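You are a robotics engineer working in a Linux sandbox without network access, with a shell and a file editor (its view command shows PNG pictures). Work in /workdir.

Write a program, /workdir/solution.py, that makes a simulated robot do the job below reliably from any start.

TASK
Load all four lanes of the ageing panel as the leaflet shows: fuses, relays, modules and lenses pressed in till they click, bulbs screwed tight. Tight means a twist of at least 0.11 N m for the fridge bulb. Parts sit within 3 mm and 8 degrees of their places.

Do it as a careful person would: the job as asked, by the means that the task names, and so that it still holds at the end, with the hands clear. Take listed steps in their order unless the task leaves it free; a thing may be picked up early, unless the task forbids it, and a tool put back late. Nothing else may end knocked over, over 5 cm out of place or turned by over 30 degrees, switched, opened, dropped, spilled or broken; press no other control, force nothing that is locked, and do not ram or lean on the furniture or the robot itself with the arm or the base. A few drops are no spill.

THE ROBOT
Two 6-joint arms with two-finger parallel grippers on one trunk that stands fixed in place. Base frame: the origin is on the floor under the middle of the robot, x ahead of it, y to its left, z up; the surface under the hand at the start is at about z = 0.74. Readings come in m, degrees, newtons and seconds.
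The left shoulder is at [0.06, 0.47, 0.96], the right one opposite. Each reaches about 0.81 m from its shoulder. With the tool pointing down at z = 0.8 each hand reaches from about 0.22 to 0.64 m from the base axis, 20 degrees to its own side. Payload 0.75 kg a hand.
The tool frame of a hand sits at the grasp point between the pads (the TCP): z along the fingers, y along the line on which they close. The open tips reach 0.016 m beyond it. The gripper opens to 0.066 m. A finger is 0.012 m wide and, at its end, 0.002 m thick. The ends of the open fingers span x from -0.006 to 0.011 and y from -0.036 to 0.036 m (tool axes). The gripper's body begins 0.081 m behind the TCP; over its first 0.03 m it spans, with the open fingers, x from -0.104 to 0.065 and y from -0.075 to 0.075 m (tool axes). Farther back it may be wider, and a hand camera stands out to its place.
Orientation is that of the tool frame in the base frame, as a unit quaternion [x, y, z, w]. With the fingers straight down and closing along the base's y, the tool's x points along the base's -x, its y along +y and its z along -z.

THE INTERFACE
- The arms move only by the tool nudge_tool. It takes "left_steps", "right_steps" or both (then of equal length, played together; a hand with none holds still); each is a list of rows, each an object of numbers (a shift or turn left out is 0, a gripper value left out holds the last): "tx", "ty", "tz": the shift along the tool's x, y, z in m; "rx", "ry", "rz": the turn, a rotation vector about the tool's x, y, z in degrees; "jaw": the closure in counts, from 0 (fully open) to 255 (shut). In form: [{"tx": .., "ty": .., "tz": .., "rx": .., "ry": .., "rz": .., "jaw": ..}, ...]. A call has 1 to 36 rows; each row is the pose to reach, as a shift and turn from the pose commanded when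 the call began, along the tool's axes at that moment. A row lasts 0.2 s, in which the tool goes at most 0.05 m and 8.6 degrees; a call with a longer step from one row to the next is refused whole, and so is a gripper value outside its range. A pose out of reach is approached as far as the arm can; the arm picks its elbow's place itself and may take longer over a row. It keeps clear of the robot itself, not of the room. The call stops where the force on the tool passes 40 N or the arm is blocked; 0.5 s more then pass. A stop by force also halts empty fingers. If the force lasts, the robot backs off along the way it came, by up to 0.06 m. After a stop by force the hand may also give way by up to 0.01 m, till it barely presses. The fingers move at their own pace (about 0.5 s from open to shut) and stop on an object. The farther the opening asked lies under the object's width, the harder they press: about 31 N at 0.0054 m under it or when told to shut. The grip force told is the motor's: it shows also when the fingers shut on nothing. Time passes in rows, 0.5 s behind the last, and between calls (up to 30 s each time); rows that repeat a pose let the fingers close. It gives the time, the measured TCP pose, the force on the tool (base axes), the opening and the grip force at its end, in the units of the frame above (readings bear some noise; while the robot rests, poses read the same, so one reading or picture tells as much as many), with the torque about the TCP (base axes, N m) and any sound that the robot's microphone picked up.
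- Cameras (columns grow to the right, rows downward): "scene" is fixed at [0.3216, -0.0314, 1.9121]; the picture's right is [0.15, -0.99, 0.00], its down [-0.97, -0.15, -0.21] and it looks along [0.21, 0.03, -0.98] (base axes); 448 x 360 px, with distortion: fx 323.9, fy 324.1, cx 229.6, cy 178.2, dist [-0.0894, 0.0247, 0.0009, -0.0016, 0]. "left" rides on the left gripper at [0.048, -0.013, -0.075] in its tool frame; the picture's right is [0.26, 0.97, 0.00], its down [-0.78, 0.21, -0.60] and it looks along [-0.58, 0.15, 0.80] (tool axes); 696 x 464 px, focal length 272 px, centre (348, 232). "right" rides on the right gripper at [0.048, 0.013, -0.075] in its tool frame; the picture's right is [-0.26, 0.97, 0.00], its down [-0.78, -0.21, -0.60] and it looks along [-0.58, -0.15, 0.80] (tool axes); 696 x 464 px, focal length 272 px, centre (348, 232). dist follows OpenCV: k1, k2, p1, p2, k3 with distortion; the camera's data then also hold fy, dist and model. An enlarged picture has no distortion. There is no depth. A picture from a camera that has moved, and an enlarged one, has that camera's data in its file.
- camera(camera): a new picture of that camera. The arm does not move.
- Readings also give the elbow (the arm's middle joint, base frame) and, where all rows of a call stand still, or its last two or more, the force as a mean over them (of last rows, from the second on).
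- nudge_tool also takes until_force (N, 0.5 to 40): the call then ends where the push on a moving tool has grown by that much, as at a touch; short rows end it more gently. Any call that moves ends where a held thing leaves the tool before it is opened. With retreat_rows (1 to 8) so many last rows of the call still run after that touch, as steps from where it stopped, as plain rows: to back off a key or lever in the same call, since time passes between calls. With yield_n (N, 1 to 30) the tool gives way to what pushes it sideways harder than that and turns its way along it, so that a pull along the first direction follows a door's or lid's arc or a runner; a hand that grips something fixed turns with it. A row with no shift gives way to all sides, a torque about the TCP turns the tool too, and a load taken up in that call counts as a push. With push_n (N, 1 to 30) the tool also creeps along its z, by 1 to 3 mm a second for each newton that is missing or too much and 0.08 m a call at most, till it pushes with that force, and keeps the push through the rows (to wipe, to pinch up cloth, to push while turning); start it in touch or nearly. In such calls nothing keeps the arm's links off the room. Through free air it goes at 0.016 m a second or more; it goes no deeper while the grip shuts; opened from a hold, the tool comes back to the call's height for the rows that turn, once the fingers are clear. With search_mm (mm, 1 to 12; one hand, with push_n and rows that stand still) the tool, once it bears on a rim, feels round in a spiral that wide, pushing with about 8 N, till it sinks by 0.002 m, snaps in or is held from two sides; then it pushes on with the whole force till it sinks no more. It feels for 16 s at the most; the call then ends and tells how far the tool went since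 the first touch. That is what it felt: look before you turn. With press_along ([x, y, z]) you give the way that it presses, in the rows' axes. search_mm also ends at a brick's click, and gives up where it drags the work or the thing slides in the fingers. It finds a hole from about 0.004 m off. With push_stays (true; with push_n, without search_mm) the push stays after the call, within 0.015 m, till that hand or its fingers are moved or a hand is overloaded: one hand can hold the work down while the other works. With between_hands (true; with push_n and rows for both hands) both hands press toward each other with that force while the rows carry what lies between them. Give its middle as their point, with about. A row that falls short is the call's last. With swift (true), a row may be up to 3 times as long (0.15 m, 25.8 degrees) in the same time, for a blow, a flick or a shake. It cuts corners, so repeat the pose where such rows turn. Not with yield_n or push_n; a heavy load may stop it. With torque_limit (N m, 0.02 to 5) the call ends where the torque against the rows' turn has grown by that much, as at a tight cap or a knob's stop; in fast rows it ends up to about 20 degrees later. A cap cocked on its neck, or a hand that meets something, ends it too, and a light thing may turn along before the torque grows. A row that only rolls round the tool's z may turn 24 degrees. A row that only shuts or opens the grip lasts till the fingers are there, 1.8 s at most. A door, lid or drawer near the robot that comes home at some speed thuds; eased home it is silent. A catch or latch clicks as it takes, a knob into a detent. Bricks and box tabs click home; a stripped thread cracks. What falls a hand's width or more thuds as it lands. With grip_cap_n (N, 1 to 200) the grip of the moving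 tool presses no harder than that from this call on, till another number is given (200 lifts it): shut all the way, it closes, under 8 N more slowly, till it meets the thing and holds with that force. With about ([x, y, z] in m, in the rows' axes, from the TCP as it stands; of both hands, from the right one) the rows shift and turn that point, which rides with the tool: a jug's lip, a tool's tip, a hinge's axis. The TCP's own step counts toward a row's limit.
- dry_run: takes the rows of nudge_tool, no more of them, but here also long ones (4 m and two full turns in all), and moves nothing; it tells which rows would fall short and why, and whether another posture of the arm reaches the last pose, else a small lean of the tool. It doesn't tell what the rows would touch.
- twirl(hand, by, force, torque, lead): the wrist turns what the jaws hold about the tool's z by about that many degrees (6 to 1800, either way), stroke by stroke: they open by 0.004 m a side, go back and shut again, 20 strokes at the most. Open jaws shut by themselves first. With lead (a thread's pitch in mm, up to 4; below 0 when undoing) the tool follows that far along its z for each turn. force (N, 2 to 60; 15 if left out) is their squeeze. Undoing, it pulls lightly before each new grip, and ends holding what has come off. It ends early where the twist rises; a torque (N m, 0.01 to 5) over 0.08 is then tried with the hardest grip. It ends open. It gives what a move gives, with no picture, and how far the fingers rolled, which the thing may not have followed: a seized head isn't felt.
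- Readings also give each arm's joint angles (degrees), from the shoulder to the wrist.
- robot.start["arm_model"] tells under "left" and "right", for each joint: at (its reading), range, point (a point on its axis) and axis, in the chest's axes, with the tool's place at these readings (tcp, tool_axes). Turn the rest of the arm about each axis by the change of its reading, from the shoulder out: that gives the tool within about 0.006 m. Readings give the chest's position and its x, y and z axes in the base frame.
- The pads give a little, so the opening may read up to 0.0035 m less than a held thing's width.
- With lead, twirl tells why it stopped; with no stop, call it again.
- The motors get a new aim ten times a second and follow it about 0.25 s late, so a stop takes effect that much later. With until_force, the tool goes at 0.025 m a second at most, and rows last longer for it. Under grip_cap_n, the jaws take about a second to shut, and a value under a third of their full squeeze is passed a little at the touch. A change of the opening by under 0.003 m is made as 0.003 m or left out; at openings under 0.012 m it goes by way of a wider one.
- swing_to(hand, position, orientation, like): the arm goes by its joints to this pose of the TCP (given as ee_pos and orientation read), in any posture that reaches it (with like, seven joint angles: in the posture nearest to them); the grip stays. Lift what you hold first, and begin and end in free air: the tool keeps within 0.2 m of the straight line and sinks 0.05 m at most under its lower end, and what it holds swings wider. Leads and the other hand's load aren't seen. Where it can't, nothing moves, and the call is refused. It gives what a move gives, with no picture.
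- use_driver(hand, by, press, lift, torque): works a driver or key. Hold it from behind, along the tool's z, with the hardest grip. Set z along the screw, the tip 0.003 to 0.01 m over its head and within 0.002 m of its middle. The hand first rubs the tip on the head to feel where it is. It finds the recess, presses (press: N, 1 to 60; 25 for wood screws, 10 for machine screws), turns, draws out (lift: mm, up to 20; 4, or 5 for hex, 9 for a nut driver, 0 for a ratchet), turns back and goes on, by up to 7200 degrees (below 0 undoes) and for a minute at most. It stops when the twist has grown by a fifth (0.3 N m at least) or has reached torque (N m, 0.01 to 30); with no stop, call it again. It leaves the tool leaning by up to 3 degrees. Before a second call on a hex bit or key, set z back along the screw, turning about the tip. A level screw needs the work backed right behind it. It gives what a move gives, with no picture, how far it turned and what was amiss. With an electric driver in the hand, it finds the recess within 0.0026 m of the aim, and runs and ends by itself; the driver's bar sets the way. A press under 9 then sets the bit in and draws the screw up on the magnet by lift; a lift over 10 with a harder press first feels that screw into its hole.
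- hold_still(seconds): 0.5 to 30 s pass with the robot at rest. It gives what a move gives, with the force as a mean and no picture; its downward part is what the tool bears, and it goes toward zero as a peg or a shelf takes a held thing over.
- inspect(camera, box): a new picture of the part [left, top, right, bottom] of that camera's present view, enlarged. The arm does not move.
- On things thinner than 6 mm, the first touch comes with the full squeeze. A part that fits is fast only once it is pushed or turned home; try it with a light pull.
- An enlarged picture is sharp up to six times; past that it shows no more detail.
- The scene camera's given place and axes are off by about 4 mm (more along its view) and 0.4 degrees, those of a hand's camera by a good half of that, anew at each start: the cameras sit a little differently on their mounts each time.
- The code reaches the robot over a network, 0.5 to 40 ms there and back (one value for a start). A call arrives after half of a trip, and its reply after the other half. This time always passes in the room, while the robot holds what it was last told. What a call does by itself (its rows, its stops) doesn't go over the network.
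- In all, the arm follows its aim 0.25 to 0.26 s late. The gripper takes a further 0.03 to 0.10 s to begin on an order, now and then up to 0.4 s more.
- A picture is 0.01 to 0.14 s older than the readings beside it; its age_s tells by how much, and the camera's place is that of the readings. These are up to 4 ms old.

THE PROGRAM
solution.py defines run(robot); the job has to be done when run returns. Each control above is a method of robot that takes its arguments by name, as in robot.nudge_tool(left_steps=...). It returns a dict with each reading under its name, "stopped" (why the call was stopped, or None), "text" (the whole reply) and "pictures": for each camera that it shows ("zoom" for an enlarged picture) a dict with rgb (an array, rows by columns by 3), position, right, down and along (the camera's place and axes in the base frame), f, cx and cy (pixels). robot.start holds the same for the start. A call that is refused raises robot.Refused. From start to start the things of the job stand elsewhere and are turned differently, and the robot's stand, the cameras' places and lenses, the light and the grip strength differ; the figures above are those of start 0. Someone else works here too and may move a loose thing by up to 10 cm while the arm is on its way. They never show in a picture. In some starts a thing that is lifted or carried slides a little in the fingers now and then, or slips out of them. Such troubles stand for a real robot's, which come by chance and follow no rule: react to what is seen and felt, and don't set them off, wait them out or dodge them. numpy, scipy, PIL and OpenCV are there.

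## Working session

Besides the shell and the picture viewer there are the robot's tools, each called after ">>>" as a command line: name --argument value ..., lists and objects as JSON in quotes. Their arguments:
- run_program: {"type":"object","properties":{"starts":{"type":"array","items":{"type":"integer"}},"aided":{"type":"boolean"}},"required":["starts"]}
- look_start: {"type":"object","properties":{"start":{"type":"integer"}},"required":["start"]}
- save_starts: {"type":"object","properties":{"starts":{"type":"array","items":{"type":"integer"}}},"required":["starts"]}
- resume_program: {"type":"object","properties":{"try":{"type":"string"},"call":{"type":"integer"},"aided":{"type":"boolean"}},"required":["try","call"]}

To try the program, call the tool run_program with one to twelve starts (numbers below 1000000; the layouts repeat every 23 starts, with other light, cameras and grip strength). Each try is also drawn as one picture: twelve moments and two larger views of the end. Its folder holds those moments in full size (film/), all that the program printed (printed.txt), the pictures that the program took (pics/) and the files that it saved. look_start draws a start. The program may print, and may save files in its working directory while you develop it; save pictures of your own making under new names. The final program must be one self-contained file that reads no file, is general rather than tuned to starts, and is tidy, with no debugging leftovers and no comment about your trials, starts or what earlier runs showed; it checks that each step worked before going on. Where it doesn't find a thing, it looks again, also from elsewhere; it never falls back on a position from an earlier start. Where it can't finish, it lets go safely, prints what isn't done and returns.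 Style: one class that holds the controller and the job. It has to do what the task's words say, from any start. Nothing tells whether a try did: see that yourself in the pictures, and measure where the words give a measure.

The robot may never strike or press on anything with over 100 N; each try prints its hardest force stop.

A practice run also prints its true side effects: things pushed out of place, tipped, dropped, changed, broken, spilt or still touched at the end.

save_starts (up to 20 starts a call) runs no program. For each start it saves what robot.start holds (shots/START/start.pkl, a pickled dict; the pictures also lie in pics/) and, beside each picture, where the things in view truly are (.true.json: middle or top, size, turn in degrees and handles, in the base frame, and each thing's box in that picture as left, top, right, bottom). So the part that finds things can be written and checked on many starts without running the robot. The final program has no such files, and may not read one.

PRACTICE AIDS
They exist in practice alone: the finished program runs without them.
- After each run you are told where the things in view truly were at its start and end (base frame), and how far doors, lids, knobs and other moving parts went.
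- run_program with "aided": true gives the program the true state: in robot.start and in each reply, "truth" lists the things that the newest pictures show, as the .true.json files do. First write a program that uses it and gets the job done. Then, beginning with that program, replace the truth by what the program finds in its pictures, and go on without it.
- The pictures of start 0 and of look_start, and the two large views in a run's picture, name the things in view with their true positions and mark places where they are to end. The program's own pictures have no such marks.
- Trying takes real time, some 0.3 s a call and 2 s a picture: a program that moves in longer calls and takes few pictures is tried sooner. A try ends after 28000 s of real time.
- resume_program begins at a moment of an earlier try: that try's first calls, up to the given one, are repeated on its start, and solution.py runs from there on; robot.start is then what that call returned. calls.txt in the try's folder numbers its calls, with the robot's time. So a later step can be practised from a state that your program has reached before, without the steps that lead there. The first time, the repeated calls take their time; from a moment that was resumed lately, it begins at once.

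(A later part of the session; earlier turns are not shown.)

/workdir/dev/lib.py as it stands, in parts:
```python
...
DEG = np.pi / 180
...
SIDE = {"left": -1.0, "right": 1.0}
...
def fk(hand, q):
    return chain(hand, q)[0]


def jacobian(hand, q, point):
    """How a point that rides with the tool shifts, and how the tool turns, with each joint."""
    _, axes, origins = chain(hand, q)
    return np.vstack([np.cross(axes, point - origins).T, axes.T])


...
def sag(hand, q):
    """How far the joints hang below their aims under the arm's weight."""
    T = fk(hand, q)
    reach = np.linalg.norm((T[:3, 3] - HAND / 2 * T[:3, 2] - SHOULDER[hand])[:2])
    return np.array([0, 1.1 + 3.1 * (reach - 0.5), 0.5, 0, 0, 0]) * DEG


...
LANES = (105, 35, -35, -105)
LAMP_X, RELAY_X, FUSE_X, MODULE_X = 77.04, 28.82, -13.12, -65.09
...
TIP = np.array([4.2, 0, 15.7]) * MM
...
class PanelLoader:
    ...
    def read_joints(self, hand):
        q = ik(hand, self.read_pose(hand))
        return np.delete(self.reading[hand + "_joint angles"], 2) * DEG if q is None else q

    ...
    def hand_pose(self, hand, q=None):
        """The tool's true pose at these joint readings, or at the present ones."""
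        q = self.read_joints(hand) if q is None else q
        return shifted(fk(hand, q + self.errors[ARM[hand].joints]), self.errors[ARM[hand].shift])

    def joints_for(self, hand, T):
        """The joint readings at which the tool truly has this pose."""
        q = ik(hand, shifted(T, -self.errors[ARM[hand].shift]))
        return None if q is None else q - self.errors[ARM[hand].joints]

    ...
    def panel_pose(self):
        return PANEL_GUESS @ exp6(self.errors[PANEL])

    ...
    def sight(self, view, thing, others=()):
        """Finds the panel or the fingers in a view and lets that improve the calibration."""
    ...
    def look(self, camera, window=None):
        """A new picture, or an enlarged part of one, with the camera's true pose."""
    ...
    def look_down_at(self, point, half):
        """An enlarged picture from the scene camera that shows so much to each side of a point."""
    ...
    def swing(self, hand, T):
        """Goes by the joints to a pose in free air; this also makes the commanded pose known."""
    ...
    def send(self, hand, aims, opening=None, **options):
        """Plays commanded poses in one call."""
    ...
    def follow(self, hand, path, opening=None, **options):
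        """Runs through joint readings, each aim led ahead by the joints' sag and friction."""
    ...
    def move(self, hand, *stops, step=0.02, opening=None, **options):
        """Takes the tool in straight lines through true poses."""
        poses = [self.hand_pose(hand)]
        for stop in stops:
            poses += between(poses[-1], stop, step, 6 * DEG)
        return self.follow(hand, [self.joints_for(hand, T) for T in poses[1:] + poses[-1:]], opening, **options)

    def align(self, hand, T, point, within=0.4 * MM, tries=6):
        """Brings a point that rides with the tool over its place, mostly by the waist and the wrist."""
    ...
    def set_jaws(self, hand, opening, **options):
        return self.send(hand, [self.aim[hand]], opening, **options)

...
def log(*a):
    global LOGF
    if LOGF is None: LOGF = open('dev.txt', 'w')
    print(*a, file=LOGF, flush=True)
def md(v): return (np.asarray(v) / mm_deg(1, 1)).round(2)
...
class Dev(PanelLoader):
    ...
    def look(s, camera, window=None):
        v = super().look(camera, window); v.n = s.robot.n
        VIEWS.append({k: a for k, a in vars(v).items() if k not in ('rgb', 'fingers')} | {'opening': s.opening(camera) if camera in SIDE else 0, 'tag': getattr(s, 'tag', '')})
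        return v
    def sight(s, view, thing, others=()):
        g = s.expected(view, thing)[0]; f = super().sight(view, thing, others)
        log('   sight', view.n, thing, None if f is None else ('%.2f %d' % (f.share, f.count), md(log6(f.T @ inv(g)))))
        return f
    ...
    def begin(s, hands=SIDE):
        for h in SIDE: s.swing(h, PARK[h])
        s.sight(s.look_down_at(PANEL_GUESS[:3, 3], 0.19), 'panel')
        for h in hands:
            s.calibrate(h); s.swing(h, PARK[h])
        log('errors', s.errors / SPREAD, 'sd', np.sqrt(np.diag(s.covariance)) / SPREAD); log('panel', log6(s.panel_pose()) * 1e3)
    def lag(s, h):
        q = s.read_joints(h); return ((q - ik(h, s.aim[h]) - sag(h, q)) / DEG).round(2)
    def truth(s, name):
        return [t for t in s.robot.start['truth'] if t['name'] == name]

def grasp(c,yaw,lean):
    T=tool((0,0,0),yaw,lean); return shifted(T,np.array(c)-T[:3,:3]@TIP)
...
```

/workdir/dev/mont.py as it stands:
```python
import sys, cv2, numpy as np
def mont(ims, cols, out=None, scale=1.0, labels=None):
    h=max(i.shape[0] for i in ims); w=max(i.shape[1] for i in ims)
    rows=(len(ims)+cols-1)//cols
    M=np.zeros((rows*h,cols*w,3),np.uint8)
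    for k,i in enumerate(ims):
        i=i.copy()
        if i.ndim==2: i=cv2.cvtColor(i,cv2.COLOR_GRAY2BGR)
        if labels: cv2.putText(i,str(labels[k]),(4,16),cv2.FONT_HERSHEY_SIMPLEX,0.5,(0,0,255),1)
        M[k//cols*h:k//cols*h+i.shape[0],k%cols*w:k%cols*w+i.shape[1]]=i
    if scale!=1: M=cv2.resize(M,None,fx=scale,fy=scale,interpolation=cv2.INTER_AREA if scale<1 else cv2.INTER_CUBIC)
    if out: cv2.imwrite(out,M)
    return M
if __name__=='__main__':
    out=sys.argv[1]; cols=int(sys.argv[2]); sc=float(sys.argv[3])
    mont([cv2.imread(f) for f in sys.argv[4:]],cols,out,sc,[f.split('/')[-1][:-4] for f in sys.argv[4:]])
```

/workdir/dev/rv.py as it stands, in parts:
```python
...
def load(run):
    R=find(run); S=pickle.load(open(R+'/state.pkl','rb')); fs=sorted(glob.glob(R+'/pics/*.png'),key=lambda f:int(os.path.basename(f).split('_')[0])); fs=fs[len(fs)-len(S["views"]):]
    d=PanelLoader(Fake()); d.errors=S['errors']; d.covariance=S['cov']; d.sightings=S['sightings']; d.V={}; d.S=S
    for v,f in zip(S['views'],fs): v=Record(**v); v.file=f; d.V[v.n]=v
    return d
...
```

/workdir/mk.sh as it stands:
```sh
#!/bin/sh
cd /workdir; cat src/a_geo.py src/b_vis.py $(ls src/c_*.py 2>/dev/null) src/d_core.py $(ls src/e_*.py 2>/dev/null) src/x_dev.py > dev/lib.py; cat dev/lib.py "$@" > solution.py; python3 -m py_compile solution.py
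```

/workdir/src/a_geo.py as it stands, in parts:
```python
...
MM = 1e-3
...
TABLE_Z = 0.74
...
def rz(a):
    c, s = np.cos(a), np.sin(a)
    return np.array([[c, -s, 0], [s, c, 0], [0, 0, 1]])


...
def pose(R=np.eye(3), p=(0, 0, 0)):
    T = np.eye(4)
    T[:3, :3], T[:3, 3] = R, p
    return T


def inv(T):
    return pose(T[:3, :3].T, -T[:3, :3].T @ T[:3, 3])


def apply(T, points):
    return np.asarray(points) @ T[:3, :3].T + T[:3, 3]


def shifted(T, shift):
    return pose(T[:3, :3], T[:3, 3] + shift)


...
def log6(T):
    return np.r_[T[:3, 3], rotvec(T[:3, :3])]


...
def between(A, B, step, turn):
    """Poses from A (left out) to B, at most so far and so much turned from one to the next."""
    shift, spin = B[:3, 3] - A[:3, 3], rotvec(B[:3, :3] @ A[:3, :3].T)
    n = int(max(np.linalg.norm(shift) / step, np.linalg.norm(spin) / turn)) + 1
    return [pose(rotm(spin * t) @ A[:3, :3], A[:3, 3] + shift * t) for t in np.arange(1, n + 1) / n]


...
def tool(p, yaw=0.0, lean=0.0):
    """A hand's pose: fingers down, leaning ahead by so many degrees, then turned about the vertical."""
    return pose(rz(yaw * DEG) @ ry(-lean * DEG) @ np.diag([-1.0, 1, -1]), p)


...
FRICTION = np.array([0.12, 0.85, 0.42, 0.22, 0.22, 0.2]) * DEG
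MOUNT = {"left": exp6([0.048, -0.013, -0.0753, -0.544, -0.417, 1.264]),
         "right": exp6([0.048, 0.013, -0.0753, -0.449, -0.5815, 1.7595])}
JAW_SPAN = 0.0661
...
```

>>> run_program --starts '[0,5]'

```text
start 0: the program ran to its end; ended at 145 s after 112 calls; force stops 2, the hardest at 51 N; side effects: none; picture: runs/016_start0/film.png
truly, at the start (base frame, m): banded fuse middle [0.544, 0.303, 0.753], turned 12.0 degrees; banded fuse middle [0.556, 0.247, 0.753], turned 12.0 degrees; banded fuse middle [0.567, 0.192, 0.753], turned 12.0 degrees; banded fuse middle [0.579, 0.133, 0.753], turned 12.0 degrees; blue relay middle [0.349, 0.263, 0.758], turned -117.0 degrees; black relay middle [0.361, 0.069, 0.758], turned -86.0 degrees; black relay middle [0.352, 0.02, 0.758], turned -123.0 degrees; blue relay middle [0.471, 0.199, 0.758], turned -109.0 degrees; chip module middle [0.446, -0.334, 0.746], turned -121.0 degrees; chip module middle [0.511, -0.371, 0.746], turned -100.0 degrees; chip module middle [0.393, -0.405, 0.746], turned -88.0 degrees; chip module middle [0.421, -0.515, 0.746], turned -80.0 degrees; clear lens middle [0.584, -0.338, 0.751], turned -86.0 degrees; orange lens middle [0.683, -0.37, 0.751], turned -106.0 degrees; clear lens middle [0.587, -0.444, 0.751], turned -91.0 degrees; orange lens middle [0.662, -0.528, 0.751], turned -76.0 degrees
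truly, at the end (base frame, m): banded fuse middle [0.544, 0.303, 0.753], turned 12.0 degrees; banded fuse middle [0.556, 0.247, 0.753], turned 12.0 degrees; banded fuse middle [0.567, 0.192, 0.753], turned 12.0 degrees; banded fuse middle [0.579, 0.133, 0.753], turned 12.0 degrees; blue relay middle [0.349, 0.263, 0.758], turned -117.0 degrees; black relay middle [0.361, 0.069, 0.758], turned -86.0 degrees; black relay middle [0.352, 0.02, 0.758], turned -123.0 degrees; blue relay middle [0.471, 0.199, 0.758], turned -109.0 degrees; chip module middle [0.446, -0.334, 0.746], turned -121.0 degrees; chip module middle [0.511, -0.371, 0.746], turned -100.0 degrees; chip module middle [0.393, -0.405, 0.746], turned -88.0 degrees; chip module middle [0.421, -0.515, 0.746], turned -80.0 degrees; clear lens middle [0.584, -0.338, 0.751], turned -86.0 degrees; orange lens middle [0.683, -0.37, 0.751], turned -106.0 degrees; clear lens middle [0.587, -0.444, 0.751], turned -91.0 degrees; orange lens middle [0.662, -0.528, 0.751], turned -76.0 degrees

start 5: the program ran to its end; ended at 145 s after 112 calls; force stops 2, the hardest at 50 N; side effects: none; picture: runs/016_start5/film.png
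truly, at the start (base frame, m): banded fuse middle [0.571, 0.308, 0.753], turned -3.0 degrees; banded fuse middle [0.568, 0.25, 0.753], turned -3.0 degrees; banded fuse middle [0.565, 0.195, 0.753], turned -3.0 degrees; banded fuse middle [0.562, 0.135, 0.753], turned -3.0 degrees; blue relay middle [0.447, 0.3, 0.758], turned -97.0 degrees; black relay middle [0.396, 0.142, 0.758], turned -109.0 degrees; black relay middle [0.441, 0.099, 0.758], turned -98.0 degrees; blue relay middle [0.369, 0.202, 0.758], turned -95.0 degrees; chip module middle [0.429, -0.309, 0.746], turned -55.0 degrees; chip module middle [0.375, -0.391, 0.746], turned -115.0 degrees; chip module middle [0.475, -0.455, 0.746], turned -54.0 degrees; chip module middle [0.47, -0.389, 0.746], turned -55.0 degrees; clear lens middle [0.658, -0.335, 0.751], turned -76.0 degrees; orange lens middle [0.692, -0.431, 0.751], turned -113.0 degrees; clear lens middle [0.557, -0.381, 0.751], turned -92.0 degrees; orange lens middle [0.527, -0.521, 0.751], turned -107.0 degrees
truly, at the end (base frame, m): banded fuse middle [0.571, 0.308, 0.753], turned -3.0 degrees; banded fuse middle [0.568, 0.25, 0.753], turned -3.0 degrees; banded fuse middle [0.565, 0.195, 0.753], turned -3.0 degrees; banded fuse middle [0.562, 0.135, 0.753], turned -3.0 degrees; blue relay middle [0.447, 0.3, 0.758], turned -97.0 degrees; black relay middle [0.396, 0.142, 0.758], turned -109.0 degrees; black relay middle [0.441, 0.099, 0.758], turned -98.0 degrees; blue relay middle [0.369, 0.202, 0.758], turned -95.0 degrees; chip module middle [0.429, -0.309, 0.746], turned -55.0 degrees; chip module middle [0.375, -0.391, 0.746], turned -115.0 degrees; chip module middle [0.475, -0.455, 0.746], turned -54.0 degrees; chip module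 middle [0.47, -0.389, 0.746], turned -55.0 degrees; clear lens middle [0.658, -0.335, 0.751], turned -76.0 degrees; orange lens middle [0.692, -0.431, 0.751], turned -113.0 degrees; clear lens middle [0.557, -0.381, 0.751], turned -92.0 degrees; orange lens middle [0.527, -0.521, 0.751], turned -107.0 degrees
```

```bash
cd /workdir && cat > dev/k1.py <<'EOF'
from rv import *
for run in ('016_start0','016_start5'):
  out=pickle.load(open('/workdir/runs/'+run+'/k.pkl','rb'))
  for h in SIDE:
    o=[a for a in out if a['h']==h and not a['stop']]
    tau=np.array([jacobian(h,a['q'],fk(h,a['q'])[:3,3]).T@a['F'] for a in o]); e=np.array([a['q']-a['aim']-sag(h,a['q']) for a in o])
    pr=np.array([a['tag']=='press' for a in o])
    print(run,h,len(o))
    for j in range(6):
        A=np.c_[tau[:,j],np.ones(len(o))]; c=np.linalg.lstsq(A,e[:,j],rcond=None)[0]
        print('  j',j,'K %.1f'%(1/c[0]),'off %.2f deg'%(c[1]/DEG),'res %.2f deg'%((e[:,j]-A@c).std()/DEG),'tau sd %.2f'%tau[:,j].std(),'free max %.2f'%np.abs(tau[~pr,j]).max())
EOF
cd dev && python3 k1.py; cut -c1-200 ../runs/016_start0/dev.txt | sed -n '20,70p'
```

```text
016_start0 left 41
  j 0 K 70.0 off -0.11 deg res 0.29 deg tau sd 1.00 free max 0.42
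  j 1 K 219.2 off -0.12 deg res 0.28 deg tau sd 3.34 free max 0.42
  j 2 K 238.9 off -0.42 deg res 0.22 deg tau sd 3.34 free max 1.44
  j 3 K 155.5 off -0.43 deg res 1.23 deg tau sd 0.16 free max 0.06
  j 4 K 113.5 off -0.18 deg res 0.26 deg tau sd 1.50 free max 0.41
  j 5 K 5.1 off 0.49 deg res 0.97 deg tau sd 0.05 free max 0.07
016_start0 right 41
  j 0 K 64.5 off -0.91 deg res 1.21 deg tau sd 1.85 free max 0.36
  j 1 K 216.2 off -0.57 deg res 0.55 deg tau sd 3.95 free max 0.82
  j 2 K 251.7 off -0.10 deg res 0.30 deg tau sd 2.48 free max 1.55
  j 3 K 51.9 off -0.33 deg res 0.86 deg tau sd 0.21 free max 0.12
  j 4 K 85.0 off 0.49 deg res 0.84 deg tau sd 1.59 free max 0.31
  j 5 K 9.0 off 0.72 deg res 0.93 deg tau sd 0.08 free max 0.08
016_start5 left 41
  j 0 K 78.2 off -0.35 deg res 0.32 deg tau sd 1.05 free max 0.54
  j 1 K 231.7 off 0.02 deg res 0.27 deg tau sd 3.40 free max 0.38
  j 2 K 263.1 off -0.49 deg res 0.30 deg tau sd 3.37 free max 1.44
  j 3 K 73.7 off -0.37 deg res 1.34 deg tau sd 0.23 free max 0.12
  j 4 K 113.5 off -0.07 deg res 0.29 deg tau sd 1.46 free max 0.33
  j 5 K 10.1 off 0.27 deg res 1.31 deg tau sd 0.07 free max 0.09
016_start5 right 41
  j 0 K 105.8 off -0.66 deg res 1.15 deg tau sd 2.43 free max 0.63
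  j 1 K 232.1 off -0.21 deg res 0.36 deg tau sd 4.46 free max 1.35
  j 2 K 331.5 off -0.17 deg res 0.27 deg tau sd 3.65 free max 1.46
  j 3 K 38.6 off 0.13 deg res 0.88 deg tau sd 0.35 free max 0.20
  j 4 K 109.9 off 0.53 deg res 0.95 deg tau sd 1.72 free max 0.25
  j 5 K 6.8 off 0.27 deg res 0.79 deg tau sd 0.08 free max 0.10
   #20 nudge l 2  t 23.8 p [327.4 422.  777.5] F [1.1, -0.8, 2.3] [0.15, 0.11, 0.01] w 0.0 22.3 
   #21 nudge l 2  t 24.7 p [327.3 422.  774. ] F [0.3, -0.8, 2.3] [0.09, 0.09, -0.04] w 0.0 21.7 
   #22 nudge l 2  t 25.6 p [326.6 422.1 770.1] F [1.4, -0.3, 3.3] [0.1, 0.12, 0.02] w 0.0 22.4 
   #23 nudge l 2  t 26.6 p [325.7 421.7 765.4] F [-1.8, 1.6, 2.9] [0.07, 0.16, -0.02] w 0.0 21.9 
   #24 nudge l 2  t 27.5 p [325.6 421.1 761.3] F [-1.1, -0.6, 3.7] [0.07, 0.12, 0.0] w 0.0 22.6 
   #25 nudge l 2  t 28.4 p [325.4 421.4 758.8] F [-12.5, 1.7, 23.7] [0.09, 0.38, -0.05] w 0.0 22.5 
   #26 nudge l 4  t 29.8 p [325.6 421.5 758.8] F [-8.5, -2.7, 29.3] [-0.1, 0.06, 0.04] w 0.0 22.4 
[  2.5   0.8 -16.5   0.    0.    0. ]
   #27 nudge l 4  t 30.9 p [325.4 421.6 759. ] F [-0.9, 0.8, 15.4] [-0.02, -0.07, -0.07] w 0.0012 3.6 stops so far: 1, the hardest at 50 N / stopped in row 4 (left hand): the force on the tool passed 
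[ -1.5  -6.4 -21.5   0.    0.    0. ]
   #28 nudge l 6  t 32.7 p [325.8 421.9 758.8] F [4.1, -9.6, 34.4] [-0.13, 0.05, -0.09] w 0.0006 1.9 stops so far: 1, the hardest at 50 N
[ -2.3   4.  -25.7   0.    0.    0. ]
   #29 nudge l 4  t 34.0 p [325.6 421.8 758.9] F [10.2, 3.3, 29.3] [0.03, -0.26, 0.09] w 0.0006 2.4 stops so far: 1, the hardest at 50 N
[ -7.6  -5.6 -23.4   0.    0.    0. ]
   #30 nudge l 6  t 35.7 p [325.6 421.8 759. ] F [-5.3, 2.0, 9.9] [0.06, 0.12, -0.03] w 0.0006 2.5 stops so far: 1, the hardest at 50 N
[ 1.3 -1.2 -9.3  0.   0.   0. ]
   #31 nudge l 4  t 37.1 p [325.6 421.9 759. ] F [-0.4, -2.7, 15.3] [-0.1, -0.18, 0.03] w 0.0006 1.6 stops so far: 1, the hardest at 50 N
[  1.4   1.5 -15.5   0.    0.    0. ]
   #32 nudge l 3  t 38.2 p [325.6 421.8 759. ] F [-1.6, -1.8, 14.5] [0.12, 0.24, 0.07] w 0.0006 1.5 stops so far: 1, the hardest at 50 N
[  0.6  -0.2 -11.6   0.    0.    0. ]
   #33 nudge l 4  t 39.5 p [325.8 420.9 759.1] F [-5.3, 5.8, 12.4] [0.23, 0.26, -0.02] w 0.0006 1.9 stops so far: 1, the hardest at 50 N
[  2.8  -6.  -13.2   0.    0.    0. ]
   #34 nudge l 4  t 40.9 p [325.9 421.  759.2] F [-1.4, 3.6, 23.4] [0.1, 0.0, -0.01] w 0.0006 2.1 stops so far: 1, the hardest at 50 N
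[  0.1  -5.9 -20.7   0.    0.    0. ]
   #35 nudge l 5  t 42.4 p [326.1 421.1 759.1] F [6.0, -7.1, 23.3] [-0.19, -0.21, -0.1] w 0.0006 1.9 stops so far: 1, the hardest at 50 N
[ -2.7   3.6 -21.1   0.    0.    0. ]
   #36 nudge l 4  t 43.7 p [326.2 421.2 759.1] F [-1.1, -8.5, 21.1] [-0.04, 0.19, -0.03] w 0.0006 1.9 stops so far: 1, the hardest at 50 N
[  2.8   5.  -20.6   0.    0.    0. ]
   #37 nudge l 5  t 45.2 p [326.  421.1 759.2] F [4.3, 3.9, 23.0] [0.23, 0.08, 0.02] w 0.0006 1.8 stops so far: 1, the hardest at 50 N
[ -3.3  -5.7 -18.9   0.    0.    0. ]
   #38 nudge l 4  t 46.6 p [325.9 421.  759.2] F [-0.2, 0.3, 12.2] [0.08, 0.07, 0.04] w 0.0006 1.6 stops so far: 1, the hardest at 50 N
[ -0.3  -1.8 -12.9   0.    0.    0. ]
   #39 nudge l 3  t 47.7 p [325.9 421.2 759.2] F [4.1, -4.1, 9.6] [-0.02, 0.01, -0.03] w 0.0003 1.1 stops so far: 1, the hardest at 50 N
[ -0.5   2.2 -13.2   0.    0.    0. ]
   #40 nudge l 3  t 48.8 p [326.  421.2 759.2] F [-2.7, 0.3, 12.7] [0.08, 0.1, 0.07] w 0.0003 1.1 stops so far: 1, the hardest at 50 N
[  0.   -1.5 -10.6   0.    0.    0. ]
   #41 nudge l 5  t 50.4 p [326.  421.3 759.1] F [9.8, -8.9, 21.1] [-0.26, -0.31, 0.05] w 0.0003 1.0 stops so far: 1, the hardest at 50 N
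[ -4.4   2.8 -21.3   0.    0.    0. ]
   #42 nudge l 5  t 51.9 p [325.9 421.  759.3] F [12.2, 9.4, 27.9] [0.34, -0.04, -0.05] w 0.0003 0.7 stops so far: 1, the hardest at 50 N
[ -7.6 -12.2 -24.8   0.    0.    0. ]
   #43 nudge l 7  t 54.0 p [332.5 416.1 760.7] F [-3.8, 0.2, 2.5] [-0.03, -0.08, 0.06] w 0.0 0.1 stops so far: 1, the hardest at 50 N
[  8.6  -3.4 -17.    0.    0.    0. ]
   #44 nudge l 4  t 55.4 p [330.  416.8 759.3] F [3.1, -1.8, 3.2] [-0.12, -0.23, -0.08] w 0.0 0.1 stops so far: 1, the hardest at 50 N
[  1.4  -2.  -12.1   0.    0.    0. ]
   #45 nudge l 4  t 56.7 p [328.3 418.6 759.3] F [6.1, -5.7, 9.7] [-0.14, -0.28, 0.01] w 0.0 0.0 stops so far: 1, the hardest at 50 N
[ -1.    1.5 -14.3   0.    0.    0. ]
   #46 nudge l 3  t 57.8 p [328.4 418.7 759.2] F [3.8, -3.9, 16.3] [-0.14, -0.31, 0.06] w 0.0 0.1 stops so far: 1, the hardest at 50 N
[  1.3  -0.8 -23.5   0.    0.    0. ]
   #47 nudge l 3  t 59.0 p [328.2 418.6 759.3] F [7.6, 1.5, 11.8] [-0.06, -0.28, 0.01] w 0.0 0.1 stops so far: 1, the hardest at 50 N
[ -1.3  -3.8 -19.9   0.    0.    0. ]
   #48 nudge l 3  t 60.1 p [328.1 418.5 759.4] F [10.9, -0.9, 16.3] [0.14, -0.02, -0.04] w 0.0 0.1 stops so far: 1, the hardest at 50 N
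```

```bash
cd /workdir && cat > dev/k1.py <<'EOF'
from rv import *
for run in ('016_start0','016_start5'):
  out=pickle.load(open('/workdir/runs/'+run+'/k.pkl','rb'))
  for h in SIDE:
    o=[a for a in out if a['h']==h]; seg=np.cumsum([bool(a['stop']) for a in o]); ok=np.array([not a['stop'] for a in o])
    tau=np.array([jacobian(h,a['q'],fk(h,a['q'])[:3,3]).T@a['F'] for a in o]); e=np.array([a['q']-a['aim']-sag(h,a['q']) for a in o])
    pr=np.array([a['tag']=='press' for a in o])
    print(run,h,len(o),np.flatnonzero(~ok), (o[0]['q']/DEG).round())
    for j in range(6):
        A=np.c_[tau[:,j],np.eye(seg.max()+1)[seg]][ok]; c=np.linalg.lstsq(A,e[ok,j],rcond=None)[0]
        print('  j',j,'K %.1f'%(1/c[0]),'off',(c[1:]/DEG).round(2),'res %.2f deg'%((e[ok,j]-A@c).std()/DEG),'tau sd %.2f'%tau[:,j].std(),'free max %.2f'%np.abs(tau[~pr,j]).max())
    if run=='016_start0' and h=='left':
        for k in range(len(o)): print(k,(e[k]/DEG).round(2),tau[k].round(2))
EOF
cd dev && python3 k1.py; grep stopped ../runs/016_start*/dev.txt | cut -c1-520
```

```text
016_start0 left 42 [13] [   6.    4.  154.  109.    6. -122.]
  j 0 K 70.0 off [-0.12 -0.11] res 0.29 deg tau sd 0.99 free max 0.42
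  j 1 K 273.0 off [ 0.09 -0.47] res 0.19 deg tau sd 3.30 free max 0.42
  j 2 K 279.8 off [-0.22 -0.64] res 0.15 deg tau sd 3.30 free max 1.44
  j 3 K 419.1 off [-0.61 -0.34] res 1.23 deg tau sd 0.16 free max 0.06
  j 4 K 101.3 off [-0.03 -0.36] res 0.22 deg tau sd 1.48 free max 0.41
  j 5 K 4.9 off [0.34 0.56] res 0.97 deg tau sd 0.05 free max 0.07
0 [ 0.16 -0.15 -0.15 -1.25 -0.37  1.64] [-0.14  0.2   0.99  0.   -0.06  0.04]
1 [-0.05 -0.17 -0.11  1.37  0.08 -1.7 ] [-0.16  0.04  0.61 -0.04 -0.32 -0.02]
2 [-0.29  0.08 -0.12 -2.98  0.1   2.63] [0.28 0.16 0.93 0.02 0.02 0.07]
3 [-0.36  0.02 -0.23 -5.33 -0.02  4.7 ] [ 0.23  0.35  1.02 -0.02 -0.01  0.04]
4 [-0.13  0.67 -0.06  0.2  -0.05 -0.4 ] [-0.05  0.42 -0.52  0.05 -0.14  0.02]
5 [-0.29  0.33  0.16 -0.16 -0.22 -0.07] [-0.28  0.32  0.61 -0.06 -0.41 -0.04]
6 [-0.02  0.63 -0.1   0.73  0.3  -0.47] [-0.09  0.06 -0.37  0.03  0.06  0.01]
7 [-0.08  0.42  0.07  2.84  0.17 -2.65] [ 0.13  0.35  0.26 -0.06  0.12 -0.04]
8 [ 0.04 -0.19 -0.2  -0.97 -0.15  0.85] [ 0.42  0.02  0.56 -0.02  0.16  0.02]
9 [ 0.07  0.36 -0.34  0.34 -0.15 -0.1 ] [-0.37  0.01 -0.53 -0.   -0.1  -0.03]
10 [-0.06  0.01  0.02 -1.09 -0.09  0.72] [ 0.29  0.42  1.44 -0.06 -0.05  0.01]
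11 [-0.14 -0.26  0.13 -1.42 -0.47  1.36] [-0.06  0.32  1.34 -0.02 -0.23  0.04]
12 [ 0.56 -1.26 -0.63 -0.22  0.68  0.4 ] [ 1.09 -6.2  -0.08 -0.13  1.26  0.08]
13 [ 0.   -0.26 -0.5   0.    0.    0.  ] [-0.1  -4.02 -1.71  0.    1.09 -0.07]
14 [ 1.44 -2.45 -2.08  0.12  2.4   0.08] [  2.44 -10.28  -7.19  -0.2    4.26  -0.03]
15 [-1.44 -2.55 -2.57  0.13  1.92  0.46] [ -1.46 -10.11  -8.95   0.52   3.69   0.04]
16 [-0.06 -0.85 -0.54 -0.36 -0.58  0.31] [-0.25 -1.44  1.38 -0.05 -0.37 -0.03]
17 [ 0.53 -1.37 -0.89 -1.35  0.48  1.32] [ 0.71 -4.29 -2.24 -0.01  1.61  0.04]
18 [ 0.21 -1.11 -0.81 -0.44 -0.16  0.68] [ 0.49 -3.37 -1.08 -0.    0.79  0.05]
19 [-1.17 -0.92 -0.21  0.64 -0.49 -0.65] [-1.26 -1.87  1.4   0.1  -0.72 -0.07]
20 [-1.34 -1.75 -1.04 -0.14  0.82  0.13] [-0.88 -5.94 -2.36  0.17  1.24 -0.05]
21 [ 1.64 -2.17 -1.96  1.23  1.87 -0.82] [ 1.7  -7.89 -6.72 -0.12  3.71 -0.05]
22 [ 1.95 -1.8  -1.3  -1.35  0.47  1.43] [ 2.35 -5.49 -2.69 -0.27  2.17  0.01]
23 [-1.23 -1.94 -1.75 -0.23  0.45  0.5 ] [-1.27 -6.87 -4.9   0.3   1.87 -0.06]
24 [-0.06 -1.26 -0.98 -0.05  0.04 -0.21] [-0.11 -3.17 -1.49  0.08  0.8   0.02]
25 [ 0.92 -1.33 -1.06 -0.3   0.86  0.41] [ 0.92 -3.49 -3.48 -0.06  1.8  -0.02]
26 [-0.13 -1.08 -0.92 -1.02 -0.37  1.29] [-0.02 -2.77 -0.35  0.05  0.42  0.05]
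27 [ 0.99 -2.31 -2.32 -1.35  1.96  1.74] [ 1.84 -8.19 -8.4   0.07  4.42  0.1 ]
28 [-3.07 -2.66 -2.48  0.57  1.04 -0.7 ] [-3.05 -9.74 -9.13  0.6   2.94 -0.18]
29 [ 0.39 -0.62 -0.36 -0.13 -0.47  0.59] [ 0.09 -0.02  1.36 -0.01 -0.31  0.05]
30 [ 0.56 -0.64 -1.16  0.54  0.5  -0.12] [ 0.4  -1.78 -2.26 -0.05  1.18 -0.06]
31 [ 1.08 -1.24 -1.59 -0.77  1.18  1.01] [ 1.21 -4.29 -4.86 -0.01  2.59  0.02]
32 [ 0.68 -1.81 -1.68 -0.28  1.09  0.76] [ 0.79 -5.62 -4.63  0.08  2.6   0.07]
33 [-0.38 -1.69 -1.84 -1.09  0.83  1.32] [-0.8  -4.98 -5.44  0.3   2.2  -0.01]
34 [-0.44 -1.76 -2.14 -0.46  1.14  0.25] [-0.28 -6.63 -7.49  0.21  2.98 -0.09]
35 [ 0.75 -1.01 -1.26 -0.08  0.51  0.08] [ 0.65 -3.54 -3.99  0.07  1.97  0.05]
36 [ 0.22 -2.06 -2.18 -1.89  1.84  1.71] [ 1.03 -7.91 -6.98  0.12  3.69  0.05]
37 [-0.25 -1.42 -1.44 -0.16 -0.13  0.15] [-0.31 -4.81 -2.84  0.07  1.31 -0.07]
38 [-0.37 -1.38 -1.59 -0.55  1.    0.53] [ 0.05 -4.97 -3.77  0.12  1.73  0.01]
39 [ 0.23 -0.49 -0.53  0.05 -0.36  0.1 ] [ 0.03 -0.36 -0.23 -0.02  0.04 -0.02]
40 [-0.16 -0.71 -0.61  0.15 -0.12  0.01] [-0.12 -1.23 -0.27 -0.    0.18 -0.02]
41 [ 0.36 -1.93 -2.4  -0.6   1.91  0.62] [ 1.12 -7.28 -8.72  0.08  4.04 -0.03]
016_start0 right 42 [16] [  57.   20.  132. -105.   15.  128.]
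  j 0 K 69.3 off [ 0.1  -1.64] res 0.87 deg tau sd 1.84 free max 0.36
  j 1 K 264.2 off [-0.13 -1.15] res 0.31 deg tau sd 3.93 free max 0.82
  j 2 K 249.8 off [-0.11 -0.08] res 0.30 deg tau sd 2.47 free max 1.55
  j 3 K 72.6 off [-0.03 -0.59] res 0.81 deg tau sd 0.21 free max 0.12
  j 4 K 98.5 off [-0.05  1.02] res 0.68 deg tau sd 1.59 free max 0.31
  j 5 K 9.1 off [0.19 1.06] res 0.82 deg tau sd 0.08 free max 0.08
016_start5 left 42 [14] [   6.    4.  155.  115.    6. -128.]
  j 0 K 72.6 off [-0.05 -0.54] res 0.24 deg tau sd 1.04 free max 0.54
  j 1 K 263.5 off [ 0.12 -0.21] res 0.25 deg tau sd 3.40 free max 0.38
  j 2 K 303.1 off [-0.2  -0.73] res 0.18 deg tau sd 3.34 free max 1.44
  j 3 K 75.1 off [-0.1  -0.51] res 1.32 deg tau sd 0.22 free max 0.12
  j 4 K 108.4 off [-0.01 -0.15] res 0.28 deg tau sd 1.45 free max 0.33
  j 5 K 10.1 off [-0.01  0.42] res 1.29 deg tau sd 0.07 free max 0.09
016_start5 right 42 [38] [  57.   20.  131. -103.   15.  126.]
  j 0 K 101.7 off [-0.73  0.36] res 1.12 deg tau sd 2.40 free max 0.63
  j 1 K 232.5 off [-0.2  -0.42] res 0.35 deg tau sd 4.48 free max 1.35
  j 2 K 304.7 off [-0.08 -0.68] res 0.23 deg tau sd 3.64 free max 1.46
  j 3 K 39.5 off [0.12 0.22] res 0.88 deg tau sd 0.35 free max 0.20
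  j 4 K 109.9 off [0.56 0.2 ] res 0.94 deg tau sd 1.71 free max 0.25
  j 5 K 6.8 off [0.27 0.31] res 0.79 deg tau sd 0.08 free max 0.10
../runs/016_start0/dev.txt:   #27 nudge l 4  t 30.9 p [325.4 421.6 759. ] F [-0.9, 0.8, 15.4] [-0.02, -0.07, -0.07] w 0.0012 3.6 stops so far: 1, the hardest at 50 N / stopped in row 4 (left hand): the force on the tool passed its limit at 50 N (the readings are from after the stop); the commanded pose is now the measured one
../runs/016_start0/dev.txt:   #86 nudge r 5  t 107.4 p [ 324.  -161.2  760.8] F [-2.9, -1.7, 4.2] [-0.07, -0.09, -0.05] w 0.0003 0.3 stops so far: 2, the hardest at 51 N / stopped in row 5 (right hand): the force on the tool passed its limit at 51 N (the readings are from after the stop); the commanded pose is now the measured one
../runs/016_start5/dev.txt:   #28 nudge l 5  t 32.2 p [325.7 420.7 759.1] F [0.2, -1.0, 2.7] [0.08, 0.18, -0.09] w 0.0 0.2 stops so far: 1, the hardest at 50 N / stopped in row 5 (left hand): the force on the tool passed its limit at 50 N (the readings are from after the stop); the commanded pose is now the measured one
../runs/016_start5/dev.txt:   #108 nudge r 5  t 139.1 p [ 327.1 -170.1  760.2] F [-0.3, -0.7, 1.1] [-0.01, 0.2, 0.01] w 0.0 0.0 stops so far: 2, the hardest at 50 N / stopped in row 5 (right hand): the force on the tool passed its limit at 47 N (the readings are from after the stop); the commanded pose is now the measured one
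```

```bash
cd /workdir && python3 - <<'EOF'
import re
s=open('src/a_geo.py').read()
s=s.replace("MOUNT = {","STIFFNESS = np.array([70.0, 265, 270, 25, 100, 10])\nMOUNT = {",1)
open('src/a_geo.py','w').write(s)
EOF
cat > dev/e9.py <<'EOF'
def bear(d,h,T,point,f0,f1,n=4):
    q=d.joints_for(h,T); J=jacobian(h,q,apply(fk(h,q),point))
    down=np.linalg.solve(J,[0,0,-1,0,0,0]); head=np.clip(down/1.0,-1,1)
    aims=[d.aim[h]]
    for f in np.linspace(f0,f1,n+1)[1:].tolist()+[f1]:
        aims+=between(aims[-1],fk(h,q-sag(h,q)+FRICTION*head*0.7-J[2]*f/STIFFNESS),0.048,8*DEG)
    return d.send(h,aims[1:])
def go(d):
    d.begin(['left']); h='left'
    fuse=d.truth('banded fuse')[-1]; relay=d.truth('blue relay')[-1]
    for k,(t,P,zg,w,lean,X,zs,rim,yaw) in enumerate([(fuse,pose(rz(fuse['yaw']*DEG),np.array(fuse['centre'])-[0,0,0.007]),6,14,28,FUSE_X,3.78,10,-90),
                                           (relay,pose(rz((relay['yaw']+90)*DEG),[*relay['centre'][:2],TABLE_Z]),26,28,45,RELAY_X,0,9,0)]):
        d.tag=t['name']; log('=====',t['name']); G=grasp([0,0,zg*MM],0,lean)
        d.swing(h,shifted(P@G,[-0.02,0,0.09]))
        d.move(h,shifted(P@G,[0,0,0.025]),opening=(w+14)*MM)
        d.move(h,P@G,step=0.008); log('miss',md(d.align(h,P@G,TIP,within=0.7*MM)))
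        d.set_jaws(h,0); G1=inv(P)@d.hand_pose(h)
        d.move(h,shifted(P@G,[0,0,0.08])); d.look(h)
        seat=lambda: d.panel_pose()@pose(rz(yaw*DEG),np.array([X,LANES[0],zs])*MM)
        G1[1,3]=0; G1[:3,:3]=G[:3,:3]
        d.move(h,shifted(seat()@G1,[0,0,0.05])); v=d.look(h); d.sight(v,'panel',v.fingers); S=seat()
        A=shifted(S@G1,[0,0,(rim+3)*MM]); d.move(h,A,step=0.008); log('miss',md(d.align(h,A,inv(G1)[:3,3]))); d.look(h)
        rel=lambda: log('rel',md(log6(inv(S)@d.hand_pose(h)@inv(G1))),'lag',d.lag(h),'q',(d.read_joints(h)/DEG).round())
        rel()
        d.move(h,S@G1,step=0.004); rel(); f0=0
        for f in (4,8,12,16,20,24,28):
            r=bear(d,h,S@G1,TIP,f0,f,2); f0=f; rel()
            if 'heard' in r['text']: log(list(r)); break
        d.look(h); bear(d,h,S@G1,TIP,f0,-3); rel()
        d.set_jaws(h,(w+10)*MM); rel(); d.look(h)
        d.move(h,shifted(S@G1,[0,0,0.06])); rel(); d.look(h)
    d.tag='bulb'
    d.swing(h,tool([0.45,0.24,0.92],0,40)); d.set_jaws(h,JAW_SPAN); d.look_down_at([0.66,0.22,0.78],0.06); r=d.robot.hold_still(seconds=0.5)
    bulbs=[t for t in r['truth'] if 'bulb' in t['name']]; log(bulbs)
    t=min(bulbs,key=lambda t:t['centre'][1]); P=pose(p=[*t['centre'][:2],t['foot_top_z'][0]]); G=grasp([0,0,0.045],0,50)
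    d.move(h,shifted(P@G,[-0.04,0,0.04]),opening=0.045); d.look(h)
    d.move(h,P@G,step=0.008); log('miss',md(d.align(h,P@G,TIP,within=0.7*MM))); d.look(h)
    d.set_jaws(h,0,grip_cap_n=15); G1=inv(P)@d.hand_pose(h); d.look(h); G1[1,3]=0; G1[:3,:3]=G[:3,:3]
    d.move(h,shifted(P@G,[0,0,0.03]),step=0.008); d.look(h); d.move(h,shifted(P@G,[-0.03,0,0.08])); d.look(h)
    seat=lambda: d.panel_pose()@pose(rz(-20*DEG),np.array([LAMP_X,LANES[0],21])*MM)
    d.move(h,shifted(seat()@G1,[0,0,0.03])); v=d.look(h); d.sight(v,'panel',v.fingers); S=seat()
    A=shifted(S@G1,[0,0,5*MM]); d.move(h,A,step=0.008); log('miss',md(d.align(h,A,inv(G1)[:3,3],tries=2))); d.look(h)
    rel=lambda: log('rel',md(log6(inv(S)@d.hand_pose(h)@inv(G1))),'lag',d.lag(h),'q',(d.read_joints(h)/DEG).round())
    for z in (0,-3,-6,-9,-12,-15,-18,-21):
        r=d.follow(h,[d.joints_for(h,shifted(S@G1,[0,0,z*MM]))]*2); rel()
        if r['left_force'][2]>8: break
    d.look(h); d.look_down_at(S[:3,3],0.08)
    pickle.dump((S,G1,d.aim,d.errors),open('b.pkl','wb'))
EOF
./mk.sh dev/e9.py
```

```text
(no output)
```

>>> run_program --starts '[0]' --aided true

```text
start 0: the program crashed; ended at 95 s after 84 calls; force stops 0; side effects: none; picture: runs/017_start0/film.png
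truly, at the start (base frame, m): banded fuse middle [0.544, 0.303, 0.753], turned 12.0 degrees; banded fuse middle [0.556, 0.247, 0.753], turned 12.0 degrees; banded fuse middle [0.567, 0.192, 0.753], turned 12.0 degrees; banded fuse middle [0.579, 0.133, 0.753], turned 12.0 degrees; blue relay middle [0.349, 0.263, 0.758], turned -117.0 degrees; black relay middle [0.361, 0.069, 0.758], turned -86.0 degrees; black relay middle [0.352, 0.02, 0.758], turned -123.0 degrees; blue relay middle [0.471, 0.199, 0.758], turned -109.0 degrees; chip module middle [0.446, -0.334, 0.746], turned -121.0 degrees; chip module middle [0.511, -0.371, 0.746], turned -100.0 degrees; chip module middle [0.393, -0.405, 0.746], turned -88.0 degrees; chip module middle [0.421, -0.515, 0.746], turned -80.0 degrees; clear lens middle [0.584, -0.338, 0.751], turned -86.0 degrees; orange lens middle [0.683, -0.37, 0.751], turned -106.0 degrees; clear lens middle [0.587, -0.444, 0.751], turned -91.0 degrees; orange lens middle [0.662, -0.528, 0.751], turned -76.0 degrees
truly, at the end (base frame, m): banded fuse middle [0.542, 0.31, 0.753], turned 12.0 degrees; banded fuse middle [0.554, 0.253, 0.753], turned 12.0 degrees; banded fuse middle [0.566, 0.196, 0.753], turned 12.0 degrees; banded fuse middle [0.521, 0.005, 0.777], turned -90.0 degrees; blue relay middle [0.349, 0.263, 0.758], turned -117.0 degrees; black relay middle [0.361, 0.069, 0.758], turned -86.0 degrees; black relay middle [0.352, 0.02, 0.758], turned -123.0 degrees; blue relay middle [0.568, 0.007, 0.784], turned -92.0 degrees; chip module middle [0.446, -0.334, 0.746], turned -121.0 degrees; chip module middle [0.511, -0.371, 0.746], turned -100.0 degrees; chip module middle [0.393, -0.405, 0.746], turned -88.0 degrees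; chip module middle [0.421, -0.515, 0.746], turned -80.0 degrees; clear lens middle [0.584, -0.338, 0.751], turned -86.0 degrees; orange lens middle [0.683, -0.37, 0.751], turned -106.0 degrees; clear lens middle [0.587, -0.444, 0.751], turned -91.0 degrees; orange lens middle [0.662, -0.528, 0.751], turned -76.0 degrees
Traceback (most recent call last):
  File "solution.py", line 648, in run
    try: go(d)
         ~~^^^
  File "solution.py", line 684, in go
    t=min(bulbs,key=lambda t:t['centre'][1]); P=pose(p=[*t['centre'][:2],t['foot_top_z'][0]]); G=grasp([0,0,0.045],0,50)
ValueError: min() iterable argument is empty
```

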